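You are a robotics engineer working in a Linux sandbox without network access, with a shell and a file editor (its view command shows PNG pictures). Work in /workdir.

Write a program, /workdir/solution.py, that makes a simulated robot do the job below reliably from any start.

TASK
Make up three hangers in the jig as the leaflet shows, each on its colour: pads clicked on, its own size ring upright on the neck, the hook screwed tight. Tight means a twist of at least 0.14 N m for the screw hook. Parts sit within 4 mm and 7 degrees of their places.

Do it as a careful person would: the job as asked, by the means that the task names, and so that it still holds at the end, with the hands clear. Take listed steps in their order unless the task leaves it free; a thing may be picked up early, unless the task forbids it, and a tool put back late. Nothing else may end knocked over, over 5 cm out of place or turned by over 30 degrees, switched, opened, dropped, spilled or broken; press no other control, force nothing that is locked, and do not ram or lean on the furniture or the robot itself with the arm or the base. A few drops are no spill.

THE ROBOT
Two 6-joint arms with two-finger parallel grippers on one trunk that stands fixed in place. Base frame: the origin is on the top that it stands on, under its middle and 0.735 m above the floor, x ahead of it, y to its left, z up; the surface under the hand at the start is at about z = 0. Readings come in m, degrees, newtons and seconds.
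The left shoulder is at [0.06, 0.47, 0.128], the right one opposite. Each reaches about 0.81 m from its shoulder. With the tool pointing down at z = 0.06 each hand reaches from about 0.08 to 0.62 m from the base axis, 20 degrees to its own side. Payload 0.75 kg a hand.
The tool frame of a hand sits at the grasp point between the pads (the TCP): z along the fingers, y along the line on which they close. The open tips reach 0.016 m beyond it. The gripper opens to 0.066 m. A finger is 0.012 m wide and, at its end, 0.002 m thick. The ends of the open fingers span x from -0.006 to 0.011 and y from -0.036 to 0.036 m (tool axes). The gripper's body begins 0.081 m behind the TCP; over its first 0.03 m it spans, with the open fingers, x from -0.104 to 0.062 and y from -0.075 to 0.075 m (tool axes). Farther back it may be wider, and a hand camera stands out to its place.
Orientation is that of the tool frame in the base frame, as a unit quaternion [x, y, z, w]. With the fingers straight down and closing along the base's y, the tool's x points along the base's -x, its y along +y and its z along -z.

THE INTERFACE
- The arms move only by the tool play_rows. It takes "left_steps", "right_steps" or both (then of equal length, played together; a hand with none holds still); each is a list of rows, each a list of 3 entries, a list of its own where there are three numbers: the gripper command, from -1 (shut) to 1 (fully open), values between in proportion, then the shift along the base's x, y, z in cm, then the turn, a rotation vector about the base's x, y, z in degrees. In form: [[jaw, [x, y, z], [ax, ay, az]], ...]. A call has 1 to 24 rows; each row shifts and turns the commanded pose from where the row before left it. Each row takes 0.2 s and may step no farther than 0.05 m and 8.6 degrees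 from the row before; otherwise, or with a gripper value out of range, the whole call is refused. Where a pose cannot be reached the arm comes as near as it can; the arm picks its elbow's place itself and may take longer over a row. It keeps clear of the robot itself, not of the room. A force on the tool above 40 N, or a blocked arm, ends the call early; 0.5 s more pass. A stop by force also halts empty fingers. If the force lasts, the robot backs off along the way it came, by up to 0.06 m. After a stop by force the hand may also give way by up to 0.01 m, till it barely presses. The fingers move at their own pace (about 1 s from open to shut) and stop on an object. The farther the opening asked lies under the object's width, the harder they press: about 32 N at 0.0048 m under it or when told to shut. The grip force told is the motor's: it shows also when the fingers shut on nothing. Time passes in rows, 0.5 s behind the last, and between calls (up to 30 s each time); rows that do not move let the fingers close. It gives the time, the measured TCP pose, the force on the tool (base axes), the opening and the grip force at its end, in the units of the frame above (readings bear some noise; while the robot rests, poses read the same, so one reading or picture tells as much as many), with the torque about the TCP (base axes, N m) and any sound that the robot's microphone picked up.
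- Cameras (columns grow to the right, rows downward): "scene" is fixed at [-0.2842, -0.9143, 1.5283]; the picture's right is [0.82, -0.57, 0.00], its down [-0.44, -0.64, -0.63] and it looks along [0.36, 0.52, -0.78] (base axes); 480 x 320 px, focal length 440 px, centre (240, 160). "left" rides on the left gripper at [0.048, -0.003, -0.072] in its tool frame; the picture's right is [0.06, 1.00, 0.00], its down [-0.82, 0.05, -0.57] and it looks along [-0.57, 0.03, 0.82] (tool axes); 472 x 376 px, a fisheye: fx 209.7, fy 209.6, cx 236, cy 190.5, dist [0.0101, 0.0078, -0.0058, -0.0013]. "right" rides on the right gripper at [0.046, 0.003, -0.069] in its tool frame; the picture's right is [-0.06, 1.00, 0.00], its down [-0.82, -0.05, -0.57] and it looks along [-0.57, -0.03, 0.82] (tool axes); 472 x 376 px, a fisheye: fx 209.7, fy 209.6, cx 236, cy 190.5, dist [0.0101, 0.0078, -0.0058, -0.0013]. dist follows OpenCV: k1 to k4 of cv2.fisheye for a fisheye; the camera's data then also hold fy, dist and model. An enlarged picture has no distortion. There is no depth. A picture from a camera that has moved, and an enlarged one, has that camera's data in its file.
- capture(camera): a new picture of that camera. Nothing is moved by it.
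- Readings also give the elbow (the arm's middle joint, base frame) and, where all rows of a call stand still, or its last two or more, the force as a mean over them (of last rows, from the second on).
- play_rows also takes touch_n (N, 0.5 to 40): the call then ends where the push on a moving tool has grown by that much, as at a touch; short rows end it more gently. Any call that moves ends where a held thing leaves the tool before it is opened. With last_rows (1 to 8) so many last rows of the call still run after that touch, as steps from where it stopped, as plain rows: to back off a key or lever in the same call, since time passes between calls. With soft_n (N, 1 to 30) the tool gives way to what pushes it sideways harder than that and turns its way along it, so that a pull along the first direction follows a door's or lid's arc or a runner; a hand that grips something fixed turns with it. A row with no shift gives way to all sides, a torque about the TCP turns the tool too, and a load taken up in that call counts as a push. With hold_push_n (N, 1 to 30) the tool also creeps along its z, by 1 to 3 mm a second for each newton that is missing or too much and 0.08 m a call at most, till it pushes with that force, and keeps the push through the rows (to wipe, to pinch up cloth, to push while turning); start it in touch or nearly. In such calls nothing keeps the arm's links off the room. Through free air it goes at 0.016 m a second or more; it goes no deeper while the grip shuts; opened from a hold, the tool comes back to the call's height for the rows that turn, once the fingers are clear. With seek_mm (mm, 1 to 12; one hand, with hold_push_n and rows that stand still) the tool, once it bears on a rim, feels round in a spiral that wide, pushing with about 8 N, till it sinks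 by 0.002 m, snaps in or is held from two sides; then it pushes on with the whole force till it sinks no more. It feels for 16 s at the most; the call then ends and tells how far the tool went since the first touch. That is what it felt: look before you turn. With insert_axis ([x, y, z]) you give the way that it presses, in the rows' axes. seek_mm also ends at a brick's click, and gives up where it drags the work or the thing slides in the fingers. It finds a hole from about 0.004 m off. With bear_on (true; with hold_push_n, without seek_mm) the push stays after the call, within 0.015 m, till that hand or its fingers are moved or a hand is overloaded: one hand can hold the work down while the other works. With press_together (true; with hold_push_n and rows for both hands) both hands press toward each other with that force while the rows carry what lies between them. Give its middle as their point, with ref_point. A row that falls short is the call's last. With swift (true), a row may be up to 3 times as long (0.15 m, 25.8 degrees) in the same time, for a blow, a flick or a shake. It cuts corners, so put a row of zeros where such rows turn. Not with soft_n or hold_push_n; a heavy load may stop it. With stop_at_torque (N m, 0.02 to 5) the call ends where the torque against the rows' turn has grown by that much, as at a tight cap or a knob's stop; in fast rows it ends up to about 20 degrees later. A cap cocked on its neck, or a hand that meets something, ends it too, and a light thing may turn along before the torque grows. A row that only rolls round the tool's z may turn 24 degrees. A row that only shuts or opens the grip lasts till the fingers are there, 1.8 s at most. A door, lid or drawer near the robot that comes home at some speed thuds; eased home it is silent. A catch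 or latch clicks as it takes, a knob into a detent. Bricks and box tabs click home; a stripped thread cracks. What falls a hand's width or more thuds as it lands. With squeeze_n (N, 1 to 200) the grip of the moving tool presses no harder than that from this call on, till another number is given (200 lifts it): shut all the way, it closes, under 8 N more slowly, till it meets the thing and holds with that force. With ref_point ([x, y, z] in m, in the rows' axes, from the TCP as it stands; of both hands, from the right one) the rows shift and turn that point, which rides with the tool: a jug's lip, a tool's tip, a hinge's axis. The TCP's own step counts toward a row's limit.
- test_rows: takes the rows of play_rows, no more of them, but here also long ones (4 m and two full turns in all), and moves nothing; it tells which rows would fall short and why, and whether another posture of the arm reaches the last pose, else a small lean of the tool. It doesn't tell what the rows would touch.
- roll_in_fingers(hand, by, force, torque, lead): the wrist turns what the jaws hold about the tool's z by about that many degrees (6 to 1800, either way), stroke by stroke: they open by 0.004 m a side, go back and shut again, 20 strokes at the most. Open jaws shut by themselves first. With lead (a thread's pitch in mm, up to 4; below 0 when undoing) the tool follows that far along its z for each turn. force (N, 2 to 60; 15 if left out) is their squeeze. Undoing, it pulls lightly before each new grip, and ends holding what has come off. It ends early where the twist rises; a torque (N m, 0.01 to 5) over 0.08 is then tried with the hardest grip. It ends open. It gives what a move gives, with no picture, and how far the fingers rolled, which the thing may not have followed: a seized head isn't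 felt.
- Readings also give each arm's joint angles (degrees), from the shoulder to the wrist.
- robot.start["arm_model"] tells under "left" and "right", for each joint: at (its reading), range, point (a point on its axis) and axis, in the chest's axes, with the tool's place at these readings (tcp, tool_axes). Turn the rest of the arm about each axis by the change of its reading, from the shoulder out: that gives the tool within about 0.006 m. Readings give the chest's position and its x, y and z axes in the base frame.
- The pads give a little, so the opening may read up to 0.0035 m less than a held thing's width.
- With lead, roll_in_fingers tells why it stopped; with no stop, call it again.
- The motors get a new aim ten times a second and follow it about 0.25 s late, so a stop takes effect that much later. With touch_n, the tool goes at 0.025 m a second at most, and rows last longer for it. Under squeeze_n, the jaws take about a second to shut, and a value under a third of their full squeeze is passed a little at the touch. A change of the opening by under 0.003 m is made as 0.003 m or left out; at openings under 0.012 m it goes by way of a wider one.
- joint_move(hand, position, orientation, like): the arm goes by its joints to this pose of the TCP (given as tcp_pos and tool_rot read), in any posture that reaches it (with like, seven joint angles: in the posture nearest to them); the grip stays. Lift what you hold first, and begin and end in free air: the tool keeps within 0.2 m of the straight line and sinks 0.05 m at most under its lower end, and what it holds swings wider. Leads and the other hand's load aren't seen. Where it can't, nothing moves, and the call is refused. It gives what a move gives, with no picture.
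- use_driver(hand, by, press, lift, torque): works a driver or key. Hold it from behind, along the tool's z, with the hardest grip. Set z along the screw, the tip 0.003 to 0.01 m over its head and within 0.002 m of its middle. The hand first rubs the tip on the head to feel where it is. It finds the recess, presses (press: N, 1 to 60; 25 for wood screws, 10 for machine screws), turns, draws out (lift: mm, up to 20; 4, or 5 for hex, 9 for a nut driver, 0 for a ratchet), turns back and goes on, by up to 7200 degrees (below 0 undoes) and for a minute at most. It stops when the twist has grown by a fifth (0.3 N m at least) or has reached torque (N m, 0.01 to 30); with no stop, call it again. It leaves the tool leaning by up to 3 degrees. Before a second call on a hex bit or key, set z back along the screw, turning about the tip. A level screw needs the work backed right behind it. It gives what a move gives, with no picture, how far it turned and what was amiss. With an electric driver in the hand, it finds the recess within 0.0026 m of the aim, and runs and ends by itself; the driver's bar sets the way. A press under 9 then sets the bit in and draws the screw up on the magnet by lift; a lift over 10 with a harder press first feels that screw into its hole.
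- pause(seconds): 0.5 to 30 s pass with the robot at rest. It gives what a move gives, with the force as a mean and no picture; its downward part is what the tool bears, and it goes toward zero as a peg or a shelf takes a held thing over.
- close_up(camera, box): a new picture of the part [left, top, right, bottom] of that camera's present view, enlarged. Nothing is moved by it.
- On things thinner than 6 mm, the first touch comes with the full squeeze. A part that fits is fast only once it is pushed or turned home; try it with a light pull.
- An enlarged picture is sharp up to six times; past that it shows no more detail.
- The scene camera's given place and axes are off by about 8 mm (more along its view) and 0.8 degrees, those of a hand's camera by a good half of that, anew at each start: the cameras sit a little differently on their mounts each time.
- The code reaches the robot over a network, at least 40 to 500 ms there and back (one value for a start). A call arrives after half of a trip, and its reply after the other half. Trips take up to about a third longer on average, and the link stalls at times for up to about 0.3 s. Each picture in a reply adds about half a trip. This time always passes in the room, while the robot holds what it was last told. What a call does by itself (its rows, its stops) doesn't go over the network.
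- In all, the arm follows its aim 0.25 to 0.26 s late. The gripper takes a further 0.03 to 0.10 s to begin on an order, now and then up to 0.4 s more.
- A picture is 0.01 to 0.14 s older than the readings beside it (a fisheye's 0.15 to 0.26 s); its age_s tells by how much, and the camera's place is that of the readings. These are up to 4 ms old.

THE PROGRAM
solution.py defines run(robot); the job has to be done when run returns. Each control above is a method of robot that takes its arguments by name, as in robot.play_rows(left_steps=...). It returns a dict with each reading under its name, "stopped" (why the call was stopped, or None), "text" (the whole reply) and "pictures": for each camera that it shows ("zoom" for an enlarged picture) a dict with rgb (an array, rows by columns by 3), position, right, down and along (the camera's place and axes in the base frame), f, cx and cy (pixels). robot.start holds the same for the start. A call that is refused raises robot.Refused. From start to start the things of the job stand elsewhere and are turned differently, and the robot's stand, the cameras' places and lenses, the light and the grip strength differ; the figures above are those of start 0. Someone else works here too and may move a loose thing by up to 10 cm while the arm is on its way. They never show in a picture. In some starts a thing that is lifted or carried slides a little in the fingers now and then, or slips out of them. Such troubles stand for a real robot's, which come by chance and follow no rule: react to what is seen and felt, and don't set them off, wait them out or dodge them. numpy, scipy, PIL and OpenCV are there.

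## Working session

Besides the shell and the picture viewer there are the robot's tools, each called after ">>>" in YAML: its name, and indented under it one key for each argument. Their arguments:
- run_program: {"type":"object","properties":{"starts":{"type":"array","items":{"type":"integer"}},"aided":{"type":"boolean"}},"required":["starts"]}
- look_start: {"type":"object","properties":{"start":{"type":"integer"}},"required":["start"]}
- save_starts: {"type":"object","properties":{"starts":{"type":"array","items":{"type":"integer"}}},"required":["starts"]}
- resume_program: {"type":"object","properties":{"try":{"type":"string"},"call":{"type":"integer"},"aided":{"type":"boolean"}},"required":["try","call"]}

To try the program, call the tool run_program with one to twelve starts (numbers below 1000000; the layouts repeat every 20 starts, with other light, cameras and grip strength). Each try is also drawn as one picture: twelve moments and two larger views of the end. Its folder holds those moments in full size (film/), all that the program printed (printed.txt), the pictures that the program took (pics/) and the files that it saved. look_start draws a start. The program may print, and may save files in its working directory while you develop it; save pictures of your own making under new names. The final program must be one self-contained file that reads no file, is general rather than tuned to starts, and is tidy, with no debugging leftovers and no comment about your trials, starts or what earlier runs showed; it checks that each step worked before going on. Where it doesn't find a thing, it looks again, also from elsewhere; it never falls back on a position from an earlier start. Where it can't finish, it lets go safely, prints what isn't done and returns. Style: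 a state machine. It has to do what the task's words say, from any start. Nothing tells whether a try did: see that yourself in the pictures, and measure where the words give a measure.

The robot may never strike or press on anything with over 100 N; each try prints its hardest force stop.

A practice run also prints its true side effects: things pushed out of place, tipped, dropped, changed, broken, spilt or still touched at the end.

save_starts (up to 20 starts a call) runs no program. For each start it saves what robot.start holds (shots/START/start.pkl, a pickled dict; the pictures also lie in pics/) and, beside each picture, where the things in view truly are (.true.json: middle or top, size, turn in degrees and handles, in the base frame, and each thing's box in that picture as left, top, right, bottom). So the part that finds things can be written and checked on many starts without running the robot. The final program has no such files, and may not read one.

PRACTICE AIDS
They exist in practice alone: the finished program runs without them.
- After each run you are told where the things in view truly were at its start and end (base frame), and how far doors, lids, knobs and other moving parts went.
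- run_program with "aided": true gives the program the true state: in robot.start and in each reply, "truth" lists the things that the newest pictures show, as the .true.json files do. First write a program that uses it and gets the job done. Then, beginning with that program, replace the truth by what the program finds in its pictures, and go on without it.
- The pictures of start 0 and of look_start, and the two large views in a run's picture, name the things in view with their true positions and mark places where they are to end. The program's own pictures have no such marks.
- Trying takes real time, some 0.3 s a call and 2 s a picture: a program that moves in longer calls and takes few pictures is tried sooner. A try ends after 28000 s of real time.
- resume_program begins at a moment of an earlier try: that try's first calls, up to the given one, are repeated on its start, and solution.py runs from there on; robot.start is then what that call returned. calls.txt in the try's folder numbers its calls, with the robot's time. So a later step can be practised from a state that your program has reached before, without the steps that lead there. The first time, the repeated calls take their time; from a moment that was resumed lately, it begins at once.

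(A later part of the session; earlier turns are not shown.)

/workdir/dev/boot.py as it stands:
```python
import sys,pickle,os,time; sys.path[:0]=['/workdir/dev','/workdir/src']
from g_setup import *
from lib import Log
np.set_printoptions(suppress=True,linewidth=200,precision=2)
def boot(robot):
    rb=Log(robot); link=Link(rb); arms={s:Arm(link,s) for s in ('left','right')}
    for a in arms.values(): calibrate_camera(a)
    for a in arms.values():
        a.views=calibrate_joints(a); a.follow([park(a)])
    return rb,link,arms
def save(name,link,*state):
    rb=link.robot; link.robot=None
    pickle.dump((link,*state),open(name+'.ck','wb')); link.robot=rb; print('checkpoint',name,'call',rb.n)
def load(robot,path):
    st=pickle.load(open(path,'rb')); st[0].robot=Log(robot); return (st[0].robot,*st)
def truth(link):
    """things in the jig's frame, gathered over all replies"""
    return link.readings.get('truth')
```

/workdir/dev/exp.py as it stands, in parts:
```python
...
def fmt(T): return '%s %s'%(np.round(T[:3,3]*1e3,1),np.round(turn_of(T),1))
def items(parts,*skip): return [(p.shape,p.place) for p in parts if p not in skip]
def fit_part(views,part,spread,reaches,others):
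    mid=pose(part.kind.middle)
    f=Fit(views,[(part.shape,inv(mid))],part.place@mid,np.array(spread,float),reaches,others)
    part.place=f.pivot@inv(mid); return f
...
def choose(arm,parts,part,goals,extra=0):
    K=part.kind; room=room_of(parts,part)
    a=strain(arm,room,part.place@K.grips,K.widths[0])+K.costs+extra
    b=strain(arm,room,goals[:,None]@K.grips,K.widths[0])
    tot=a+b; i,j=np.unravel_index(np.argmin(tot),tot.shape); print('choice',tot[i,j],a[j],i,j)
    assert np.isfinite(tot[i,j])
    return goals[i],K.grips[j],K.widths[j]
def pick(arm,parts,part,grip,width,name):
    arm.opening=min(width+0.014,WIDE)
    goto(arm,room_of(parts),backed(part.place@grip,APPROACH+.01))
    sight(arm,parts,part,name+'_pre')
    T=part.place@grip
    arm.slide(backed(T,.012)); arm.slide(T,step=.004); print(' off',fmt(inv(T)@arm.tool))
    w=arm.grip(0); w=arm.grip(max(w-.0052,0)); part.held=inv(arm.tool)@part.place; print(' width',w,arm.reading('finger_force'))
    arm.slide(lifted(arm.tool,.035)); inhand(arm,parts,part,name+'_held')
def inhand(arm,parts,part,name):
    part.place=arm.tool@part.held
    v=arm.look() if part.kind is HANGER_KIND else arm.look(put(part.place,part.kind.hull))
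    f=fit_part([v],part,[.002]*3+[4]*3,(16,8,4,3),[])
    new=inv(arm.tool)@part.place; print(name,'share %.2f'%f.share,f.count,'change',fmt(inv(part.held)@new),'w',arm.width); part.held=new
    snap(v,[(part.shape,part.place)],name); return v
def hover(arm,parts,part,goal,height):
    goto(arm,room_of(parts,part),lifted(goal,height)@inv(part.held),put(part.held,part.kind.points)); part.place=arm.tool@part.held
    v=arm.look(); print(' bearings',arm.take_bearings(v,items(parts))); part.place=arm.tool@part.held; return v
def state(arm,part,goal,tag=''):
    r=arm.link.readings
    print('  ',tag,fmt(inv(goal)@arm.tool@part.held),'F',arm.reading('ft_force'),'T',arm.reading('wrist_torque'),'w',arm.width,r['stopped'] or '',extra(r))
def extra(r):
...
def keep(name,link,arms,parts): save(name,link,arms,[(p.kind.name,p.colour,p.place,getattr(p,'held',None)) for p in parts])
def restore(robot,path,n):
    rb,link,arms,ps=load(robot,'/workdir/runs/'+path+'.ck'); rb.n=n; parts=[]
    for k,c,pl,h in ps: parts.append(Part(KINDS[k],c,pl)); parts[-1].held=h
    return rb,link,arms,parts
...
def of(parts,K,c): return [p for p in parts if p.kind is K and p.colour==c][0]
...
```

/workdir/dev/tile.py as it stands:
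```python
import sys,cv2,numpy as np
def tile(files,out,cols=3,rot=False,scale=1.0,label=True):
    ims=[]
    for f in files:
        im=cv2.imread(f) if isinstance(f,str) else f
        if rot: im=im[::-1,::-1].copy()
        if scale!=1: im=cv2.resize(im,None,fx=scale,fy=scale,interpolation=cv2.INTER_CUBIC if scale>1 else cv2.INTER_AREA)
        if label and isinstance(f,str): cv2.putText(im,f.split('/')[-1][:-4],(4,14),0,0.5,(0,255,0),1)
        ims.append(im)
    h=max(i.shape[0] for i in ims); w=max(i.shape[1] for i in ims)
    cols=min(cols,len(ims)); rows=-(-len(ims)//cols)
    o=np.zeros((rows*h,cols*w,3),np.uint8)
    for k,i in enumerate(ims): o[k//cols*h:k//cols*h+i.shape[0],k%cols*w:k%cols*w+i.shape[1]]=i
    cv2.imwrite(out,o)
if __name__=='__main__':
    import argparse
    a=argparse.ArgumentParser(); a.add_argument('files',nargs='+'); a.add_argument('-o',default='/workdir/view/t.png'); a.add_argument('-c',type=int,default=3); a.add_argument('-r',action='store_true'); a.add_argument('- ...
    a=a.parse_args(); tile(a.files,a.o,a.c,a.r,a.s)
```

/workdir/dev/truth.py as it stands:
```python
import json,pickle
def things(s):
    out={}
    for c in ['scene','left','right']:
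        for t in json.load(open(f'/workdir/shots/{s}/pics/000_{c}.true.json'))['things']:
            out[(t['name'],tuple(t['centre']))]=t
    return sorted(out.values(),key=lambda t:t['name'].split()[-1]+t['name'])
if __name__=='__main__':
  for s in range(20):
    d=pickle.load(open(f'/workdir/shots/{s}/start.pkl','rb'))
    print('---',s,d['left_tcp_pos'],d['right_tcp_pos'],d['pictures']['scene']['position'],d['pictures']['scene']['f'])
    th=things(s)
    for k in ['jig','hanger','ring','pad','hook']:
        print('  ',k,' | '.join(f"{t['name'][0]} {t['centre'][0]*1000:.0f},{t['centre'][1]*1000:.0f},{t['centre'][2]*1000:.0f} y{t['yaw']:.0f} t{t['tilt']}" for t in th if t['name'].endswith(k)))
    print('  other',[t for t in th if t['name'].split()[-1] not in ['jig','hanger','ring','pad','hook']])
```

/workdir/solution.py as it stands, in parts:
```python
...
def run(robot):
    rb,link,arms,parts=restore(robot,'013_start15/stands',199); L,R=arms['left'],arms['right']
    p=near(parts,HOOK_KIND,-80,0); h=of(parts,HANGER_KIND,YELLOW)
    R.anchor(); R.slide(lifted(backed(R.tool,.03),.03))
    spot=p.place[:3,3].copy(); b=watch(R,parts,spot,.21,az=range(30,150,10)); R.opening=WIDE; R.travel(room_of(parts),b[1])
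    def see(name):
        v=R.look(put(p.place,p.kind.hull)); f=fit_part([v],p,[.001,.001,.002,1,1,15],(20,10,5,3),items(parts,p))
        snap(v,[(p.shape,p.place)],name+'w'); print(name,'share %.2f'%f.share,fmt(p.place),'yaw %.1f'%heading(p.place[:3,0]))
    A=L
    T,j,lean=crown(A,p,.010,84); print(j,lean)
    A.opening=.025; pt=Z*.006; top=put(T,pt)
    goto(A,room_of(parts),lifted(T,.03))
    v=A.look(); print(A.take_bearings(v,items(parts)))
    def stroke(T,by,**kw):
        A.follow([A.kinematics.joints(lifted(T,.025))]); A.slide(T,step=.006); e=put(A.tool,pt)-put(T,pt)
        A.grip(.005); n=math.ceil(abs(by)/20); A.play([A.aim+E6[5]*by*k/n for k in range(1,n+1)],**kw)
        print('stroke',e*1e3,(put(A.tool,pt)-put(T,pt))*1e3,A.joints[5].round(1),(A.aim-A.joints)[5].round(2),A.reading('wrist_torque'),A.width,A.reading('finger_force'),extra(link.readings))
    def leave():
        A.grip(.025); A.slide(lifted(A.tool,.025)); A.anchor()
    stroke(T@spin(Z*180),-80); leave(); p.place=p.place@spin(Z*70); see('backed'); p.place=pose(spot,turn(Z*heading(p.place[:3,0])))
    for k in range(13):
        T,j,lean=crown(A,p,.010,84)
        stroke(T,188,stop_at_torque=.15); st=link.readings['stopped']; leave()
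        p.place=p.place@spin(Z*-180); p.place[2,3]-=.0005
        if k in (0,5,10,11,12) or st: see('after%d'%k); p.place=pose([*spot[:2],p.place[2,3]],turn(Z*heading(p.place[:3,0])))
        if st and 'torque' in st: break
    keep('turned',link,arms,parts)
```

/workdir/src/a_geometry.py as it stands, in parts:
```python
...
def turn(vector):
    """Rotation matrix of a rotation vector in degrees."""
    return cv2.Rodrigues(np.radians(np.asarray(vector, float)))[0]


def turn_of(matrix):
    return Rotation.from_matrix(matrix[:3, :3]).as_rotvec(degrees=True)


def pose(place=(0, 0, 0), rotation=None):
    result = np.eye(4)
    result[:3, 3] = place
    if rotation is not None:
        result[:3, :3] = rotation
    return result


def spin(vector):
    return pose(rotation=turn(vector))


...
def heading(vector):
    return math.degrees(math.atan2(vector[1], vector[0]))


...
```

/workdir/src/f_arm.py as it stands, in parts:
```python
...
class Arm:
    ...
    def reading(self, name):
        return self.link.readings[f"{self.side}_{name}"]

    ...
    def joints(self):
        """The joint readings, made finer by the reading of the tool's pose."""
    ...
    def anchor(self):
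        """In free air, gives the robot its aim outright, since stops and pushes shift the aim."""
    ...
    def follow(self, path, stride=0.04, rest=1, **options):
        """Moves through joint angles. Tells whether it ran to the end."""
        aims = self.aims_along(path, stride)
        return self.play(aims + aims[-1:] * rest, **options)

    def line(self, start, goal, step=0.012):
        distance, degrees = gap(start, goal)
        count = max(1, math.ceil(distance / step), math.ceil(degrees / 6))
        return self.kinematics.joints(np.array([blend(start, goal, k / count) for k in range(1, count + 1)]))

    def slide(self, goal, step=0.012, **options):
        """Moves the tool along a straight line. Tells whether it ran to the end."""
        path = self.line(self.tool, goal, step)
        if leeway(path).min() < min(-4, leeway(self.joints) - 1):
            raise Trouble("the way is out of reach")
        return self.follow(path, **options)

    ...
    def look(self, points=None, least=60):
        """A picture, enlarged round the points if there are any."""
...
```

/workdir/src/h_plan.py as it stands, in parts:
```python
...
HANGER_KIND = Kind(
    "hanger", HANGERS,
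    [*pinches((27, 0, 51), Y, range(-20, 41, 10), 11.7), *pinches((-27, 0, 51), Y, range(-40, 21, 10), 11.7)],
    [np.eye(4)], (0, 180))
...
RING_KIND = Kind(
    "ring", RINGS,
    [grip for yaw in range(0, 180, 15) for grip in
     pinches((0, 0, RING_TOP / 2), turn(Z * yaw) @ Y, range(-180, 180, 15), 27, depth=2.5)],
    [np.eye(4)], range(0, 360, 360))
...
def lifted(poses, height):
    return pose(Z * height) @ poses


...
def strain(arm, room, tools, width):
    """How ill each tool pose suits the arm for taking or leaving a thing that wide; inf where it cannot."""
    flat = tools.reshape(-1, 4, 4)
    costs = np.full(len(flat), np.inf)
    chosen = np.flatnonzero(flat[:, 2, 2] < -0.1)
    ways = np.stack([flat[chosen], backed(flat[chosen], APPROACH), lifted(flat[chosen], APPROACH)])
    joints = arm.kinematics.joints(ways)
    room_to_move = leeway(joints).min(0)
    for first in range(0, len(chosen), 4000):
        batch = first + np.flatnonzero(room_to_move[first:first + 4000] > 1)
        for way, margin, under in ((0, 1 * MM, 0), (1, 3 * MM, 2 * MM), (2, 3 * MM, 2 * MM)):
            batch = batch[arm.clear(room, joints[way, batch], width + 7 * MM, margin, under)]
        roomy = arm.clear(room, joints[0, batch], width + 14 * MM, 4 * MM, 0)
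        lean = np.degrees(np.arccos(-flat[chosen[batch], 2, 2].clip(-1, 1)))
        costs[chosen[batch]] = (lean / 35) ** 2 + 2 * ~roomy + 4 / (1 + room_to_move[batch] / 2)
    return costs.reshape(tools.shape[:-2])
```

View /workdir/view/leaf.png

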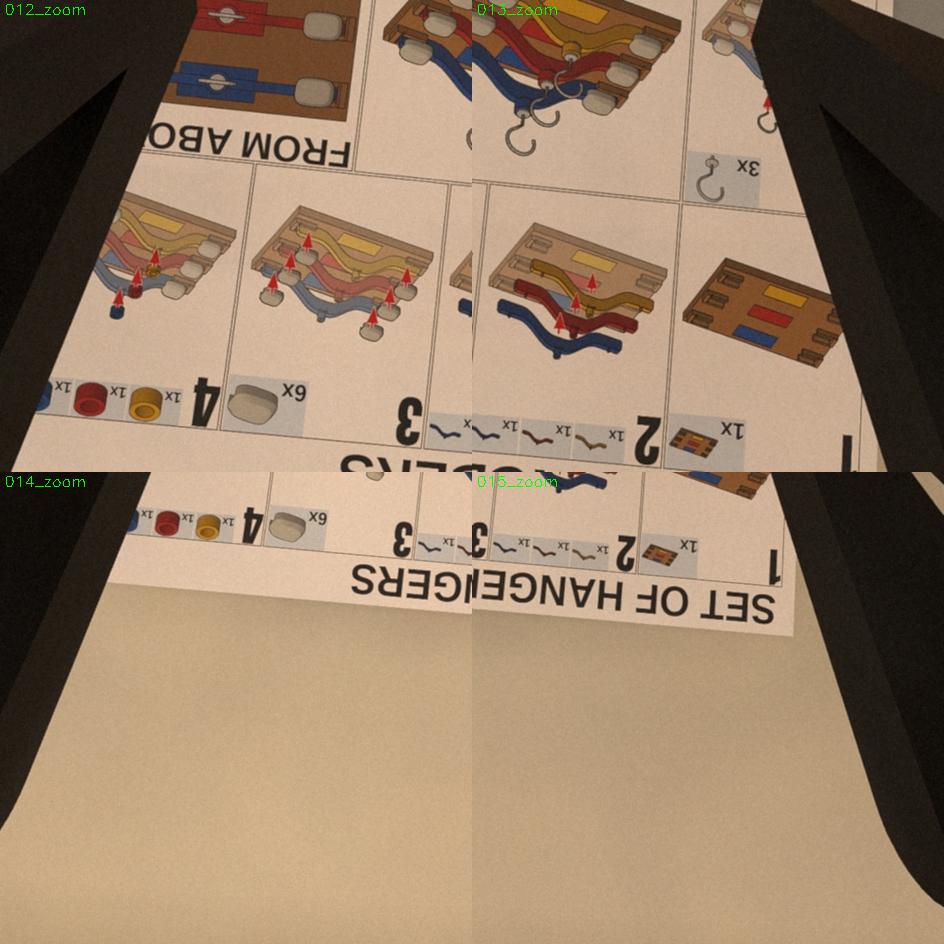

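```bash
cd /workdir; ls runs/016_start15 runs/021_start15 runs/023_start15 | head -80; cat runs/026_start15/printed.txt | cut -c1-260 | head -30; cat runs/016_start15/printed.txt | cut -c1-220 | head -30
```

```text
runs/016_start15:
calls.txt
film
film.png
log.pkl
pics
printed.txt
ring.ck
solution.py
v01_ring_pre.png
v02_ring_held.png
v03_ring_over.png
v04_after.png
v05_after.png
v06_after.png

runs/021_start15:
calls.txt
film
film.png
log.pkl
pics
printed.txt
solution.py
turned.ck
v01_first.png
v02_firstw.png
v03_after0.png
v04_after0w.png
v05_after1.png
v06_after1w.png
v07_after2.png
v08_after2w.png
v09_after3.png
v10_after3w.png
v11_after4.png
v12_after4w.png
v13_after5.png
v14_after5w.png

runs/023_start15:
calls.txt
film
film.png
log.pkl
printed.txt
solution.py
[-63.82  12.5   84.41  -2.36  50.45 -80.47] 32
True
stroke [-0.2  -0.47  3.25] [13.68  6.82  0.99] 20.8 -1.02 [0.09, -0.26, -0.04] 0.0106 15.6 []
backed share 0.33 [-80.8   0.  124.7] [ 0.5  0.5 79.8] yaw 79.8
stroke [ 2.71 -0.96 11.44] [-0.35 -0.89  0.05] 50.2 0.71 [-0.16, -0.02, 0.02] 0.0042 0.0 []
after0 share 0.31 [-82.8   0.2 124.8] [  0.1   0.7 -93.5] yaw -93.5
stroke [ 2.55 -0.26 10.49] [-0.44  0.73 -0.57] 43.5 0.4 [0.17, 0.02, -0.03] 0.0059 0.0 []
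stroke [3.14 0.85 5.21] [ 1.01  1.47 -2.19] 43.2 0.69 [-0.09, 0.01, 0.04] 0.0044 0.0 []
stroke [3.49 1.91 9.48] [ 0.99  1.5  -2.02] 43.5 0.38 [-0.13, 0.05, 0.02] 0.0042 0.0 []
stroke [ 3.34  2.24 10.75] [-0.2   1.73 -1.59] 42.8 0.7 [0.07, 0.12, 0.0] 0.0055 0.0 []
stroke [ 4.89  1.58 11.74] [ 0.07  1.25 -1.78] 43.7 0.2 [0.03, 0.07, 0.04] 0.0059 0.0 []
after5 share 0.27 [-82.2  -1.2 124.7] [ 0.8  0.8 84.1] yaw 84.1
stroke [ 3.82 -0.27 11.21] [-0.39  1.47 -5.19] 46.5 -0.09 [-0.03, -0.02, -0.02] 0.0048 0.0 []
stroke [ 4.25 -0.13  5.16] [ 2.64  1.71 -1.65] 46.1 -0.1 [-0.14, -0.02, 0.03] 0.0044 0.0 []
stroke [2.21 1.02 5.43] [-0.31  1.4  -2.26] 45.5 0.75 [-0.08, 0.01, 0.04] 0.0055 0.1 []
stroke [3.3  0.39 5.99] [ 1.25  1.69 -1.86] 45.7 0.37 [0.15, 0.12, -0.01] 0.0057 0.1 []
stroke [ 4.62  0.02 12.85] [ 0.82  0.75 -0.99] 45.8 0.29 [-0.04, 0.07, -0.02] 0.0046 0.0 []
after10 share 0.27 [-83.1  -0.6 124.6] [ -0.9   0.2 -93.5] yaw -93.5
stroke [2.43 0.81 9.94] [-0.03  1.97 -1.33] 43.5 0.27 [-0.08, -0.01, 0.03] 0.0044 0.1 []
after11 share 0.17 [-80.5  -0.2 121. ] [-0.4  0.3 89.3] yaw 89.3
stroke [4.06 2.   7.78] [ 0.33  2.81 -3.43] 40.6 -0.12 [0.01, -0.02, -0.01] 0.0057 0.0 []
after12 share 0.21 [-80.6  -0.3 121. ] [  -1.3    0.1 -100.6] yaw -100.5
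checkpoint turned call 295
choice 1.3398785651981966 0.4417651875818537 21 541
ring_pre True share 0.95 195 [ -14.1 -446.6    0.1] [  -0.     0.2 -108.6]
 off [ 0.9 -0.   0.2] [-0.1  0.2 -0.3]
 width 0.0251 27.3
ring_held share 0.91 196 change [0.  0.  0.1] [ 0.1 -0.1 -0.2] w 0.0251
 bearings True
ring_over share 0.83 197 change [-0.1  0.1 -0.2] [0.1 0.  0.3] w 0.0251
hanger 0.7108433734939759 [79.3  0.6 30. ] [ 0.7  0.7 89.8]
checkpoint ring call 123
   over [-1.3  0.1 17. ] [0.2 0.5 0. ] F [8.5, 10.7, 5.4] T [-0.12, 0.1, -0.03] w 0.0249  []
   aimed 6 [-2.6  0.7 16.3] [ 0.3  0.7 -0.2] F [-5.0, -6.1, -2.3] T [0.08, -0.15, -0.01] w 0.0249  []
   IN [-1.2  0.9 15.1] [ 0.4  0.3 -0.1] F [5.0, 6.8, 2.0] T [-0.13, 0.06, 0.02] w 0.0249  []
   over [-0.2 -1.  11.4] [-0.2  1.  -0.2] F [11.0, 12.3, 2.0] T [-0.1, 0.13, 0.03] w 0.0249  []
   aimed 5 [ 0.1 -0.  11.8] [-0.1  0.7 -0.2] F [10.4, 12.5, 3.1] T [-0.09, 0.16, 0.02] w 0.0249  []
   IN [ 0.1 -0.1 11.9] [-0.1  0.7 -0.2] F [10.3, 11.4, 1.7] T [-0.07, 0.15, -0.01] w 0.0249  []
   over [-0.9  1.  16.3] [0.1 0.5 0.2] F [10.9, 13.2, 2.9] T [-0.07, 0.11, 0.0] w 0.0249  []
   aimed 3 [-0.1 -0.  20.8] [-0.   0.  -0.1] F [2.4, 2.5, 0.7] T [-0.06, -0.02, -0.03] w 0.0249  []
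   IN [ 0.9  0.8 16.9] [ 0.3 -0.7  0.1] F [5.7, 8.8, 3.2] T [-0.07, 0.08, 0.0] w 0.0249  []
   over [-0.5  0.3 19.3] [0.1 0.4 0. ] F [9.3, 12.4, 2.6] T [-0.04, 0.15, 0.02] w 0.0249  []
   aimed 0 [-0.5  0.3 19.3] [0.1 0.4 0. ] F [9.3, 12.4, 2.6] T [-0.04, 0.15, 0.02] w 0.0249  []
   IN [-1.3  0.2 11.2] [ 0.1  0.5 -0. ] F [10.1, 12.5, 1.7] T [-0.06, 0.12, 0.0] w 0.0249  []
   over [ 0.2  0.2 20.3] [-0.1  0.1  0.1] F [10.4, 12.7, 3.2] T [-0.1, 0.09, 0.0] w 0.0249  []
   aimed 0 [ 0.2  0.2 20.3] [-0.1  0.1  0.1] F [10.4, 12.7, 3.2] T [-0.1, 0.09, 0.0] w 0.0249  []
   IN [-0.4  0.8 10.9] [-0.1  0.2  0.1] F [10.5, 12.8, 2.0] T [-0.09, 0.13, 0.0] w 0.0249  []
   over [-1.8 -1.1 20. ] [-0.1  0.2  0. ] F [10.2, 12.4, 2.4] T [-0.08, 0.12, 0.01] w 0.0249  []
   aimed 6 [ 0.5 -0.5 25.4] [ 0.5 -0.7 -0.2] F [7.6, 10.3, 2.9] T [-0.09, 0.13, 0.01] w 0.0249  []
   IN [ 1.1 -0.4 16.7] [ 0.6 -1.3 -0.2] F [9.2, 10.5, 6.1] T [-0.1, 0.12, 0.01] w 0.0246  []
   over [ 0.1 -1.  19.2] [-0.1  0.2 -0.1] F [9.2, 10.6, 1.7] T [-0.12, 0.02, -0.01] w 0.0246  []
   aimed 6 [ 0.  -0.5 22.7] [-0.3 -0.2 -0.1] F [4.2, 4.0, 0.2] T [-0.08, 0.11, 0.0] w 0.0246  []
   IN [ 1.4 -0.7 16.7] [-0.4 -0.8  0.2] F [9.0, 10.1, 6.0] T [-0.12, 0.18, 0.04] w 0.0246  []
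```

```bash
cd /workdir; python3 - <<'E'
s=open('solution.py').read()
a=s.index("    stroke(T@spin(Z*180),-80)"); b=s.index("    for k in range(13):")
s=s[:a]+"    see('before'); p.place=pose(spot,turn(Z*heading(p.place[:3,0])))\n"+s[b:]
open('solution.py','w').write(s)
E
tail -12 solution.py
```

```text
        A.grip(.005); n=math.ceil(abs(by)/20); A.play([A.aim+E6[5]*by*k/n for k in range(1,n+1)],**kw)
        print('stroke',e*1e3,(put(A.tool,pt)-put(T,pt))*1e3,A.joints[5].round(1),(A.aim-A.joints)[5].round(2),A.reading('wrist_torque'),A.width,A.reading('finger_force'),extra(link.readings))
    def leave():
        A.grip(.025); A.slide(lifted(A.tool,.025)); A.anchor()
    see('before'); p.place=pose(spot,turn(Z*heading(p.place[:3,0])))
    for k in range(13):
        T,j,lean=crown(A,p,.010,84)
        stroke(T,188,stop_at_torque=.15); st=link.readings['stopped']; leave()
        p.place=p.place@spin(Z*-180); p.place[2,3]-=.0005
        if k in (0,5,10,11,12) or st: see('after%d'%k); p.place=pose([*spot[:2],p.place[2,3]],turn(Z*heading(p.place[:3,0])))
        if st and 'torque' in st: break
    keep('turned',link,arms,parts)
```

>>> resume_program:
  try: "013_start15"
  call: 199

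```text
start 15: the program ran to its end; ended at 443 s after 83 calls; force stops 0; side effects: none; picture: runs/027_start15/film.png
truly, at the start (base frame, m): yellow hanger middle [0.37, 0.267, 0.055], turned 0.0 degrees; yellow size ring middle [0.544, -0.257, 0.014], turned -134.0 degrees; red hanger middle [0.37, 0.329, 0.055], turned 0.0 degrees; red size ring middle [0.511, -0.064, 0.019], turned -35.0 degrees; blue hanger middle [0.316, 0.175, 0.055], turned -6.0 degrees; blue size ring middle [0.355, -0.457, 0.008], turned -109.0 degrees; screw hook middle [0.254, -0.324, 0.018], turned -75.0 degrees; shoulder pad middle [0.255, -0.22, 0.022], turned -90.0 degrees; shoulder pad middle [0.211, -0.104, 0.022], turned 104.0 degrees; screw hook middle [0.485, -0.293, 0.056], turned -55.0 degrees; shoulder pad middle [0.195, -0.282, 0.017], turned -123.0 degrees; shoulder pad middle [0.45, -0.374, 0.022], turned 89.0 degrees; screw hook middle [0.322, -0.21, 0.018], turned 146.0 degrees; shoulder pad middle [0.25, -0.417, 0.022], turned 76.0 degrees; shoulder pad middle [0.365, -0.366, 0.022], turned -15.0 degrees; hanger jig middle [0.37, -0.01, 0.027], turned -90.0 degrees
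truly, at the end (base frame, m): yellow hanger middle [0.29, -0.01, 0.075], turned -90.0 degrees; yellow size ring middle [0.544, -0.257, 0.014], turned -135.0 degrees; red hanger middle [0.37, -0.01, 0.075], turned 90.0 degrees; red size ring middle [0.417, 0.127, 0.043], turned 4.0 degrees; blue hanger middle [0.451, -0.009, 0.075], turned 90.0 degrees; blue size ring middle [0.355, -0.457, 0.008], turned -109.0 degrees; screw hook middle [0.254, -0.324, 0.018], turned -75.0 degrees; shoulder pad middle [0.255, -0.22, 0.022], turned -90.0 degrees; shoulder pad middle [0.211, -0.104, 0.022], turned 104.0 degrees; screw hook middle [0.29, -0.01, 0.15], turned 26.0 degrees; shoulder pad middle [0.195, -0.282, 0.017], turned -123.0 degrees; shoulder pad middle [0.45, -0.374, 0.022], turned 89.0 degrees; screw hook middle [0.322, -0.21, 0.018], turned 146.0 degrees; shoulder pad middle [0.25, -0.417, 0.022], turned 76.0 degrees; shoulder pad middle [0.365, -0.366, 0.022], turned -15.0 degrees; hanger jig middle [0.37, -0.01, 0.027], turned -90.0 degrees
[-63.82  12.5   84.41  -2.36  50.45 -80.47] 32
True
before share 0.79 [-79.9  -0.2 124.7] [-0.8 -0.2 19.4] yaw 19.4
stroke [0.52 0.11 1.  ] [ 0.26  0.59 -2.57] 104.8 0.71 [-0.19, -0.02, 0.04] 0.0057 2.6 []
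after0 share 0.75 [-79.4  -0.3 124.5] [   0.3   -1.2 -157.9] yaw -157.9
stroke [-0.29  0.23  0.85] [-1.7   0.   -2.98] 102.4 0.55 [-0.13, -0.07, 0.04] 0.0055 3.0 []
stroke [-1.71 -0.15  2.26] [-0.89  0.59 -1.6 ] 102.4 0.79 [-0.19, -0.05, 0.04] 0.0055 0.6 []
stroke [-2.05  1.19  0.54] [-1.79 -0.44 -0.85] 102.0 0.71 [0.0, 0.11, 0.05] 0.0057 3.2 []
stroke [-0.44 -0.15 -0.39] [ 0.43  0.56 -4.26] 102.0 0.95 [0.02, 0.05, 0.02] 0.0057 3.0 []
stroke [-0.01  0.63  0.69] [-0.16  0.74 -2.82] 102.8 0.59 [0.16, 0.09, -0.03] 0.0055 2.9 []
after5 share 0.72 [-79.   -0.2 122. ] [-0.8 -0.3 22.1] yaw 22.1
stroke [-0.13  0.41 -0.42] [-2.04  0.63 -2.86] 102.8 0.63 [-0.03, -0.03, 0.01] 0.0057 2.4 []
stroke [-0.44  0.84 -0.92] [-0.28  0.61 -4.98] 102.5 0.45 [0.16, 0.05, 0.03] 0.0055 3.2 []
stroke [0.37 0.5  0.26] [-0.45  1.18 -3.13] 102.3 0.71 [0.07, 0.11, 0.04] 0.0057 2.8 []
stroke [-0.27  0.58  0.23] [-1.64  0.33 -3.26] 103.1 0.35 [0.12, 0.01, 0.06] 0.0057 3.2 []
stroke [-0.2  -0.25  0.77] [ 0.2   0.19 -3.85] 103.0 0.45 [-0.15, 0.01, 0.02] 0.0057 2.8 []
after10 share 0.72 [-79.3  -0.2 119.7] [   0.4   -1.4 -157.5] yaw -157.5
stroke [-0.57 -0.01  0.58] [-4.09 -0.5  -4.47] 100.3 0.0 [0.04, 0.0, -0.01] 0.0055 0.2 ['stopped in row 10 (left hand): the torque grew by the amount asked; the commanded pose is now the measured one']
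after11 share 0.72 [-79.8   0.5 119.1] [ 0.3 -0.1 24. ] yaw 24.0
checkpoint turned call 282
```

```bash
cd /workdir; cat runs/016_start15/solution.py; cat runs/023_start15/solution.py; cat runs/023_start15/printed.txt | cut -c1-200 | head -50
```

```text
import sys; sys.path.insert(0,'/workdir/dev')
from exp import *
def run(robot):
    rb,link,arms,parts=restore(robot,'012_start15/hangers',110); L,R=arms['left'],arms['right']
    h=of(parts,HANGER_KIND,BLUE); p=of(parts,RING_KIND,BLUE)
    goal,grip,w=choose(R,parts,p,h.place@pose(Z*COLLAR_TOP*MM)@np.array([spin(Z*a) for a in range(0,360,15)]))
    pick(R,parts,p,grip,w,'ring')
    v=hover(R,parts,p,goal,.04); v=inhand(R,parts,p,'ring_over')
    f=fit_part([R.look()],h,[.001,.001,.0003,1,.1,.3],(6,3),items(parts,h)); print('hanger',f.share,fmt(h.place))
    goal=h.place@pose(Z*COLLAR_TOP*MM); goal=goal@spin(Z*turn_of(inv(goal)@p.place)[2])
    T=goal@inv(p.held); pt=p.held[:3,3]; keep('ring',link,arms,parts)
    rng=np.random.default_rng(0)
    for k in range(7):
        R.slide(lifted(T,.035)); R.slide(lifted(T,.022),step=.005); state(R,p,goal,'over')
        n=rb.n; e=R.point_at(goal[:3,3],pt,.0004); state(R,p,goal,'aimed %d'%(rb.n-n))
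        R.shift(-Z*(put(inv(goal)@R.tool,pt)[2]-.012)); state(R,p,goal,'IN')
        R.shift(Z*.015)
    for off in ((2,0),(0,2),(-1.5,-1.5)):
        R.slide(lifted(T,.035)); R.slide(lifted(T,.021),step=.005); R.point_at(goal[:3,3]+np.r_[off,0]*MM,pt,.0005); state(R,p,goal,'aimed')
        t=link.readings['time']; R.play([R.aim]*2,hold_push_n=5,seek_mm=4,insert_axis=[0,0,-1]); state(R,p,goal,'SEEK %.1f'%(link.readings['time']-t))
        R.shift(Z*.03); R.anchor(); inhand(R,parts,p,'after'); T=goal@inv(p.held); pt=p.held[:3,3]
import sys; sys.path.insert(0,'/workdir/dev')
from exp import *
def run(robot):
    rb,link,arms,parts=restore(robot,'012_start15/hangers',110); L,R=arms['left'],arms['right']
    A=R; A.anchor(); pt=Z*.01; rng=np.random.default_rng(1)
    for name,r,lean in (('far',.603,25),('mid',.53,10),('near',.44,0)):
        res={0:[],1:[]}
        for k in range(8):
            yaw=20+rng.uniform(-3,3); target=put(A.kinematics.shoulder,turn(Z*yaw)@[r,0,0]); target[2]=.124
            T=pose(target,pointing(yaw,lean))@pose(-pt)
            A.slide(lifted(T,.03)) if k else A.follow([A.kinematics.joints(lifted(T,.03))])
            A.slide(T,step=.006); e0=(put(A.tool,pt)-target)*1e3; n=rb.n
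            A.point_at(target,pt,.0004,.0015,9); e1=(put(A.tool,pt)-target)*1e3; n=rb.n-n
            if k%2: A.shift(-Z*.008)
            else: A.dip(.008,pt)
            e2=(put(A.tool,pt)-target)*1e3
            print(name,'q3 %.0f'%A.joints[2],'slide',e0.round(1),n,'aimed',e1.round(1),('dip  ','shift')[k%2],(e2-e1).round(1))
far q3 62 slide [-0.3  0.3  0.4] 1 aimed [ 0.   0.2 -1. ] dip   [ 1.2  0.2 -4.5]
far q3 63 slide [-0.8  1.1 -1. ] 6 aimed [ 0.2 -0.2  0.4] shift [-0.4 -0.3 -4.8]
far q3 62 slide [ 0.9 -0.5 -0.2] 5 aimed [ 0.4 -0.  -0.4] dip   [-0.1  1.  -5.1]
far q3 62 slide [ 0.1 -1.  -1. ] 9 aimed [-0.3  0.3  1.4] shift [ 0.2  0.  -4.3]
far q3 63 slide [-0.5 -0.9 -0.4] 8 aimed [-0.2  0.2 -0.6] dip   [-0.5 -0.2 -6.2]
far q3 63 slide [-0.1  0.3  0.3] 0 aimed [-0.1  0.3  0.3] shift [ 0.4  0.1 -7.2]
far q3 61 slide [0.3 1.5 1.3] 8 aimed [ 0.1 -0.3  0.2] dip   [-0.5  0.1 -3.1]
far q3 64 slide [-0.2  0.1  0.3] 0 aimed [-0.2  0.1  0.3] shift [-0.4 -0.4 -7.9]
mid q3 68 slide [-0.3  0.6 -0.6] 3 aimed [ 0.1 -0.3 -0.5] dip   [ 0.3 -1.2 -6.5]
mid q3 69 slide [ 0.2 -0.3 -0.6] 0 aimed [ 0.2 -0.3 -0.6] shift [-0.5 -0.1 -6.8]
mid q3 69 slide [-0.8  1.   0.5] 9 aimed [0.7 0.6 1.7] dip   [ -0.7  -0.2 -10.2]
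mid q3 69 slide [ 0.1 -0.3  1.2] 0 aimed [ 0.1 -0.3  1.2] shift [ 0.2 -0.1 -8. ]
mid q3 68 slide [ 0.7 -0.1  1.7] 7 aimed [-0.3 -0.1  0.3] dip   [-0.4  0.6 -3.3]
mid q3 69 slide [-0.5  0.5  0.6] 3 aimed [ 0.2 -0.3  0.8] shift [ 0.9  0.9 -4.6]
mid q3 69 slide [-1.2 -0.2 -0.7] 5 aimed [0.1 0.1 0.4] dip   [-0.5 -0.5 -4.9]
mid q3 70 slide [-1.1 -0.3  1.4] 9 aimed [-0.4  0.2 -0.5] shift [ 2.   0.5 -2.8]
near q3 86 slide [-0.3 -0.7  0.6] 9 aimed [-0.1  0.4 -0.7] dip   [ 0.2 -1.2 -3.6]
near q3 86 slide [-0.2  1.2  1.4] 7 aimed [-0.4  0.1  0.9] shift [ 1.6  0.6 -4. ]
near q3 85 slide [-0.2 -1.2  1.5] 9 aimed [-0.1  0.2  0.3] dip   [-0.6 -0.7 -4.3]
near q3 86 slide [-0.3  0.4  1. ] 5 aimed [ 0.4 -0.1  0.9] shift [ 1.1  0.4 -3.8]
near q3 85 slide [0.6 0.2 1.6] 7 aimed [0.2 0.3 0.4] dip   [-1.  -0.8 -3.3]
near q3 85 slide [ 0.1 -0.9  1.9] 9 aimed [-0.4 -0.4 -0.2] shift [ 1.9  0.7 -2. ]
near q3 84 slide [ 1.5 -1.1  2.8] 9 aimed [-0.1 -0.7  0.7] dip   [ 1.4  0.6 -5.3]
near q3 85 slide [-1.3  1.1  2.1] 9 aimed [-0.4  0.4  0.7] shift [ 2.6  1.2 -2.2]
```

```bash
cd /workdir; cat > solution.py <<'E'
import sys; sys.path.insert(0,'/workdir/dev')
from exp import *
def trace(A,poses,step=.003):
    path=[]; last=A.tool
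    for T in poses: path+=list(A.line(last,T,step)); last=T
    return A.follow(path)
def run(robot):
    rb,link,arms,parts=restore(robot,'016_start15/ring',123); L,R=arms['left'],arms['right']
    h=of(parts,HANGER_KIND,BLUE); p=of(parts,RING_KIND,BLUE)
    top=h.place@pose(Z*(NECK_TOP+.8)*MM); yaw=spin(Z*turn_of(inv(top)@p.place)[2])
    R.aim_known=False; R.anchor()
    print(R.joints)
    def at(e,d,hh,t): return top@pose(np.array([e,d,hh])*MM,turn(Y*t))@yaw@inv(p.held)
    for th,e0 in ((10,2),(-10,-2),(16,2.5)):
        for ex,ey in ((0,0),(1.2,0),(-1.2,0),(0,1.2),(0,-1.2),(1,2),(-1,-2),(1,-1),(-1,1),(0,0)):
            R.slide(at(ex+e0,ey,22,th))
            R.slide(at(ex+e0,ey,-3.5,th),step=.004); a=put(inv(top)@R.tool,p.held[:3,3])*1e3
            trace(R,[at(ex-e0*.6,ey,-5.5,th),at(ex-e0*.3,ey,-8,th*.4),at(ex,ey,-11,0)],.002)
            b=put(inv(top)@R.tool,p.held[:3,3])*1e3
            print(th,(ex,ey),'first',a.round(1),'end',b.round(1),'IN' if b[2]<-4 else '--',R.reading('ft_force'),R.width,link.readings['stopped'] or '')
            R.slide(lifted(R.tool,.025),step=.006); R.anchor()
        inhand(R,parts,p,'after')
        f=fit_part([R.look()],h,[.001,.001,.0003,1,.1,.3],(6,3),items(parts,h)); print('hanger',f.share,fmt(h.place))
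        top=h.place@pose(Z*(NECK_TOP+.8)*MM)
E
```

```text
(no output)
```

>>> resume_program:
  try: "016_start15"
  call: 123

```text
start 15: the program crashed; ended at 172 s after 1 calls; force stops 0; side effects: hanger blue ring is still touched; picture: runs/028_start15/film.png
truly, at the start (base frame, m): yellow hanger middle [0.37, 0.267, 0.055], turned 0.0 degrees; yellow size ring middle [0.544, -0.257, 0.014], turned -134.0 degrees; red hanger middle [0.37, 0.329, 0.055], turned 0.0 degrees; red size ring middle [0.511, -0.064, 0.019], turned -35.0 degrees; blue hanger middle [0.316, 0.175, 0.055], turned -6.0 degrees; blue size ring middle [0.355, -0.457, 0.008], turned -109.0 degrees; screw hook middle [0.254, -0.324, 0.018], turned -75.0 degrees; shoulder pad middle [0.255, -0.22, 0.022], turned -90.0 degrees; shoulder pad middle [0.211, -0.104, 0.022], turned 104.0 degrees; screw hook middle [0.485, -0.293, 0.056], turned -55.0 degrees; shoulder pad middle [0.195, -0.282, 0.017], turned -123.0 degrees; shoulder pad middle [0.45, -0.374, 0.022], turned 89.0 degrees; screw hook middle [0.322, -0.21, 0.018], turned 146.0 degrees; shoulder pad middle [0.25, -0.417, 0.022], turned 76.0 degrees; shoulder pad middle [0.365, -0.366, 0.022], turned -15.0 degrees; hanger jig middle [0.37, -0.01, 0.027], turned -90.0 degrees
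truly, at the end (base frame, m): yellow hanger middle [0.29, -0.01, 0.075], turned -90.0 degrees; yellow size ring middle [0.544, -0.257, 0.014], turned -134.0 degrees; red hanger middle [0.37, -0.011, 0.075], turned 90.0 degrees; red size ring middle [0.511, -0.064, 0.019], turned -35.0 degrees; blue hanger middle [0.451, -0.009, 0.075], turned 90.0 degrees; blue size ring middle [0.448, -0.009, 0.148], turned 46.0 degrees; screw hook middle [0.254, -0.324, 0.018], turned -75.0 degrees; shoulder pad middle [0.255, -0.22, 0.022], turned -90.0 degrees; shoulder pad middle [0.211, -0.104, 0.022], turned 104.0 degrees; screw hook middle [0.485, -0.293, 0.056], turned -55.0 degrees; shoulder pad middle [0.195, -0.282, 0.017], turned -123.0 degrees; shoulder pad middle [0.45, -0.374, 0.022], turned 89.0 degrees; screw hook middle [0.322, -0.21, 0.018], turned 146.0 degrees; shoulder pad middle [0.25, -0.417, 0.022], turned 76.0 degrees; shoulder pad middle [0.365, -0.366, 0.022], turned -15.0 degrees; hanger jig middle [0.37, -0.01, 0.027], turned -90.0 degrees
[  51.31   45.69   33.29   -4.91   88.3  -160.3 ]
Traceback (most recent call last):
  File "solution.py", line 16, in run
    R.slide(at(ex+e0,ey,22,th))
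    ~~~~~~~^^^^^^^^^^^^^^^^^^^^
  File "/workdir/src/f_arm.py", line 149, in slide
    raise Trouble("the way is out of reach")
f_arm.Trouble: the way is out of reach
```

```bash
cd /workdir; python3 - <<'E'
s=open('src/h_plan.py').read()
s=s.replace("""        costs[chosen[batch]] = (lean / 35) ** 2 + 2 * ~roomy + 4 / (1 + room_to_move[batch] / 2)
""","""        stretch = (62 - joints[:, batch, 2].min(0)).clip(0)
        costs[chosen[batch]] = (lean / 35) ** 2 + 2 * ~roomy + 4 / (1 + room_to_move[batch] / 2) + (stretch / 8) ** 2
""")
open('src/h_plan.py','w').write(s)
s=open('solution.py').read()
a=s.index("    rb,link"); b=s.index("    def at(")
s=s[:a]+"""    rb,link,arms,parts=restore(robot,'012_start15/hangers',110); L,R=arms['left'],arms['right']
    h=of(parts,HANGER_KIND,BLUE); p=of(parts,RING_KIND,BLUE)
    goal,grip,w=choose(R,parts,p,h.place@pose(Z*COLLAR_TOP*MM)@np.array([spin(Z*a) for a in range(0,360,15)]))
    pick(R,parts,p,grip,w,'ring')
    v=hover(R,parts,p,goal,.04); v=inhand(R,parts,p,'ring_over')
    f=fit_part([R.look()],h,[.001,.001,.0003,1,.1,.3],(6,3),items(parts,h)); print('hanger',f.share,fmt(h.place))
    keep('ring',link,arms,parts)
    top=h.place@pose(Z*(NECK_TOP+.8)*MM); yaw=spin(Z*turn_of(inv(top)@p.place)[2])
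    print(R.joints)
"""+s[b:]
open('solution.py','w').write(s)
E
```

```text
(no output)
```

>>> resume_program:
  try: "012_start15"
  call: 110

```text
start 15: the program crashed; ended at 325 s after 98 calls; force stops 0; side effects: hanger blue ring is still touched; picture: runs/029_start15/film.png
truly, at the start (base frame, m): yellow hanger middle [0.37, 0.267, 0.055], turned 0.0 degrees; yellow size ring middle [0.544, -0.257, 0.014], turned -134.0 degrees; red hanger middle [0.37, 0.329, 0.055], turned 0.0 degrees; red size ring middle [0.511, -0.064, 0.019], turned -35.0 degrees; blue hanger middle [0.316, 0.175, 0.055], turned -6.0 degrees; blue size ring middle [0.355, -0.457, 0.008], turned -109.0 degrees; screw hook middle [0.254, -0.324, 0.018], turned -75.0 degrees; shoulder pad middle [0.255, -0.22, 0.022], turned -90.0 degrees; shoulder pad middle [0.211, -0.104, 0.022], turned 104.0 degrees; screw hook middle [0.485, -0.293, 0.056], turned -55.0 degrees; shoulder pad middle [0.195, -0.282, 0.017], turned -123.0 degrees; shoulder pad middle [0.45, -0.374, 0.022], turned 89.0 degrees; screw hook middle [0.322, -0.21, 0.018], turned 146.0 degrees; shoulder pad middle [0.25, -0.417, 0.022], turned 76.0 degrees; shoulder pad middle [0.365, -0.366, 0.022], turned -15.0 degrees; hanger jig middle [0.37, -0.01, 0.027], turned -90.0 degrees
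truly, at the end (base frame, m): yellow hanger middle [0.29, -0.01, 0.075], turned -90.0 degrees; red hanger middle [0.37, -0.011, 0.075], turned 90.0 degrees; red size ring middle [0.511, -0.064, 0.019], turned -35.0 degrees; blue hanger middle [0.45, -0.01, 0.075], turned 90.0 degrees; blue size ring middle [0.456, -0.011, 0.15], turned 47.0 degrees; screw hook middle [0.254, -0.324, 0.018], turned -75.0 degrees; shoulder pad middle [0.255, -0.22, 0.022], turned -90.0 degrees; shoulder pad middle [0.211, -0.104, 0.022], turned 104.0 degrees; screw hook middle [0.485, -0.293, 0.056], turned -55.0 degrees; shoulder pad middle [0.195, -0.282, 0.017], turned -123.0 degrees; shoulder pad middle [0.45, -0.374, 0.022], turned 89.0 degrees; screw hook middle [0.322, -0.21, 0.018], turned 146.0 degrees; shoulder pad middle [0.25, -0.417, 0.022], turned 76.0 degrees; shoulder pad middle [0.365, -0.366, 0.022], turned -15.0 degrees; hanger jig middle [0.37, -0.01, 0.027], turned -90.0 degrees; black work board middle [0.37, -0.01, 0.013], turned -90.0 degrees
81.2  0.9 30.2] [-0. -0. 90.]
checkpoint ring call 124
[50.17 30.24 63.6  -2.5  58.08  5.9 ]
10 (0, 0) first [ 2.  -1.  -0.2] end [ 1.  -1.2  0.6] -- [5.2, 5.8, 6.1] 0.026 
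10 (1.2, 0) first [ 4.5 -2.6 -1.5] end [ 2.8 -0.6 -0.2] -- [4.6, 6.1, 4.0] 0.026 
10 (-1.2, 0) first [ 1.8 -1.2  0.3] end [ -0.6   0.3 -12.2] IN [6.5, 8.6, 0.7] 0.026 
10 (0, 1.2) first [3.7 1.7 0.3] end [2.2 0.8 0.3] -- [4.8, 7.2, 5.7] 0.026 
10 (0, -1.2) first [ 3.  -1.1 -1.5] end [ 1.8 -1.5 -0.3] -- [6.3, 7.5, 5.2] 0.026 
10 (1, 2) first [ 3.1  0.7 -0.6] end [ 2.9 -0.9  0. ] -- [4.8, 7.0, 5.4] 0.026 
10 (-1, -2) first [ 2.  -2.2 -1.2] end [ 1.4 -3.9 -0.6] -- [5.4, 7.1, 5.7] 0.026 
10 (1, -1) first [ 3.4 -1.2 -1.6] end [ 3.  -1.9 -0.4] -- [5.4, 6.1, 5.5] 0.026 
10 (-1, 1) first [ 2.3 -0.3 -0.4] end [ 0.7 -1.7 -0.3] -- [5.5, 7.1, 5.1] 0.026 
10 (0, 0) first [ 3.  -0.7 -0.8] end [ 1.6 -3.5 -0.5] -- [5.6, 5.5, 4.4] 0.026 
after share 0.19 175 change [ 1.6  0.2 -1. ] [ 0.4 -2.4  0.1] w 0.026
hanger 0.7916666666666666 [80.8 -0.5 30.2] [-0.1 -0.  90.1]
-10 (0, 0) first [-2.  -3.3 -0.7] end [-2.  -6.6  0.3] -- [-4.1, -5.7, 5.4] 0.026 
-10 (1.2, 0) first [-1.5 -5.3 -0.9] end [-1.4 -8.   0. ] -- [-3.9, -6.5, 4.8] 0.026 
-10 (-1.2, 0) first [-3.4 -5.  -1. ] end [-3.2 -8.3  0. ] -- [-5.0, -7.4, 6.2] 0.026 
-10 (0, 1.2) first [-2.9 -4.2 -0.6] end [-2.7 -7.9  0.3] -- [-4.6, -6.5, 5.8] 0.026 
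-10 (0, -1.2) first [-3.  -5.8 -1.1] end [-3.1 -9.6 -0.1] -- [-5.1, -7.2, 6.0] 0.026 
-10 (1, 2) first [-2.3 -3.8 -1. ] end [-1.9 -7.  -0. ] -- [-5.6, -6.5, 6.2] 0.026 
-10 (-1, -2) first [-3.7 -6.4 -1.2] end [ -3.8 -10.9  -0. ] -- [-4.1, -6.3, 5.7] 0.026 
-10 (1, -1) first [-1.3 -4.6 -0.7] end [-1.5 -9.7 -0.1] -- [-4.6, -6.9, 6.1] 0.026 
-10 (-1, 1) first [-3.5 -4.2 -1. ] end [-3.6 -7.3 -0.1] -- [-5.5, -7.8, 6.1] 0.026 
-10 (0, 0) first [-3.4 -4.3 -0.9] end [ -3.3 -10.1  -0.1] -- [-4.9, -6.6, 4.8] 0.026 
after share 0.23 171 change [ 1.1 -0.  -0.2] [ 0.6 -1.6  2.5] w 0.026
hanger 0.7692307692307693 [80.4  0.4 30.2] [-0. -0. 90.]
Traceback (most recent call last):
  File "solution.py", line 20, in run
    R.slide(at(ex+e0,ey,22,th))
    ~~~~~~~^^^^^^^^^^^^^^^^^^^^
  File "/workdir/src/f_arm.py", line 149, in slide
    raise Trouble("the way is out of reach")
f_arm.Trouble: the way is out of reach
```

```bash
cd /workdir; head -8 runs/029_start15/printed.txt | cut -c1-200; python3 dev/tile.py runs/029_start15/v0*.png -c 3 -s 0.8
```

```text
choice 1.958869423175459 0.9994094197776795 21 10
ring_pre False share 0.90 237 [ -14.7 -447.3    0.2] [   0.1    0.2 -109.4]
 off [ 1.5  0.9 -1.1] [-0.2  0.6 -0.1]
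 width 0.026 27.3
ring_held share 0.86 174 change [-0.4  0.9  0.7] [0.2 0.  0.1] w 0.026
 bearings True
ring_over share 0.85 174 change [ 0.1 -0.  -0.2] [ 0.1 -0.1  0.5] w 0.026
hanger 0.8163265306122449 [81.2  0.9 30.2] [-0. -0. 90.]
```

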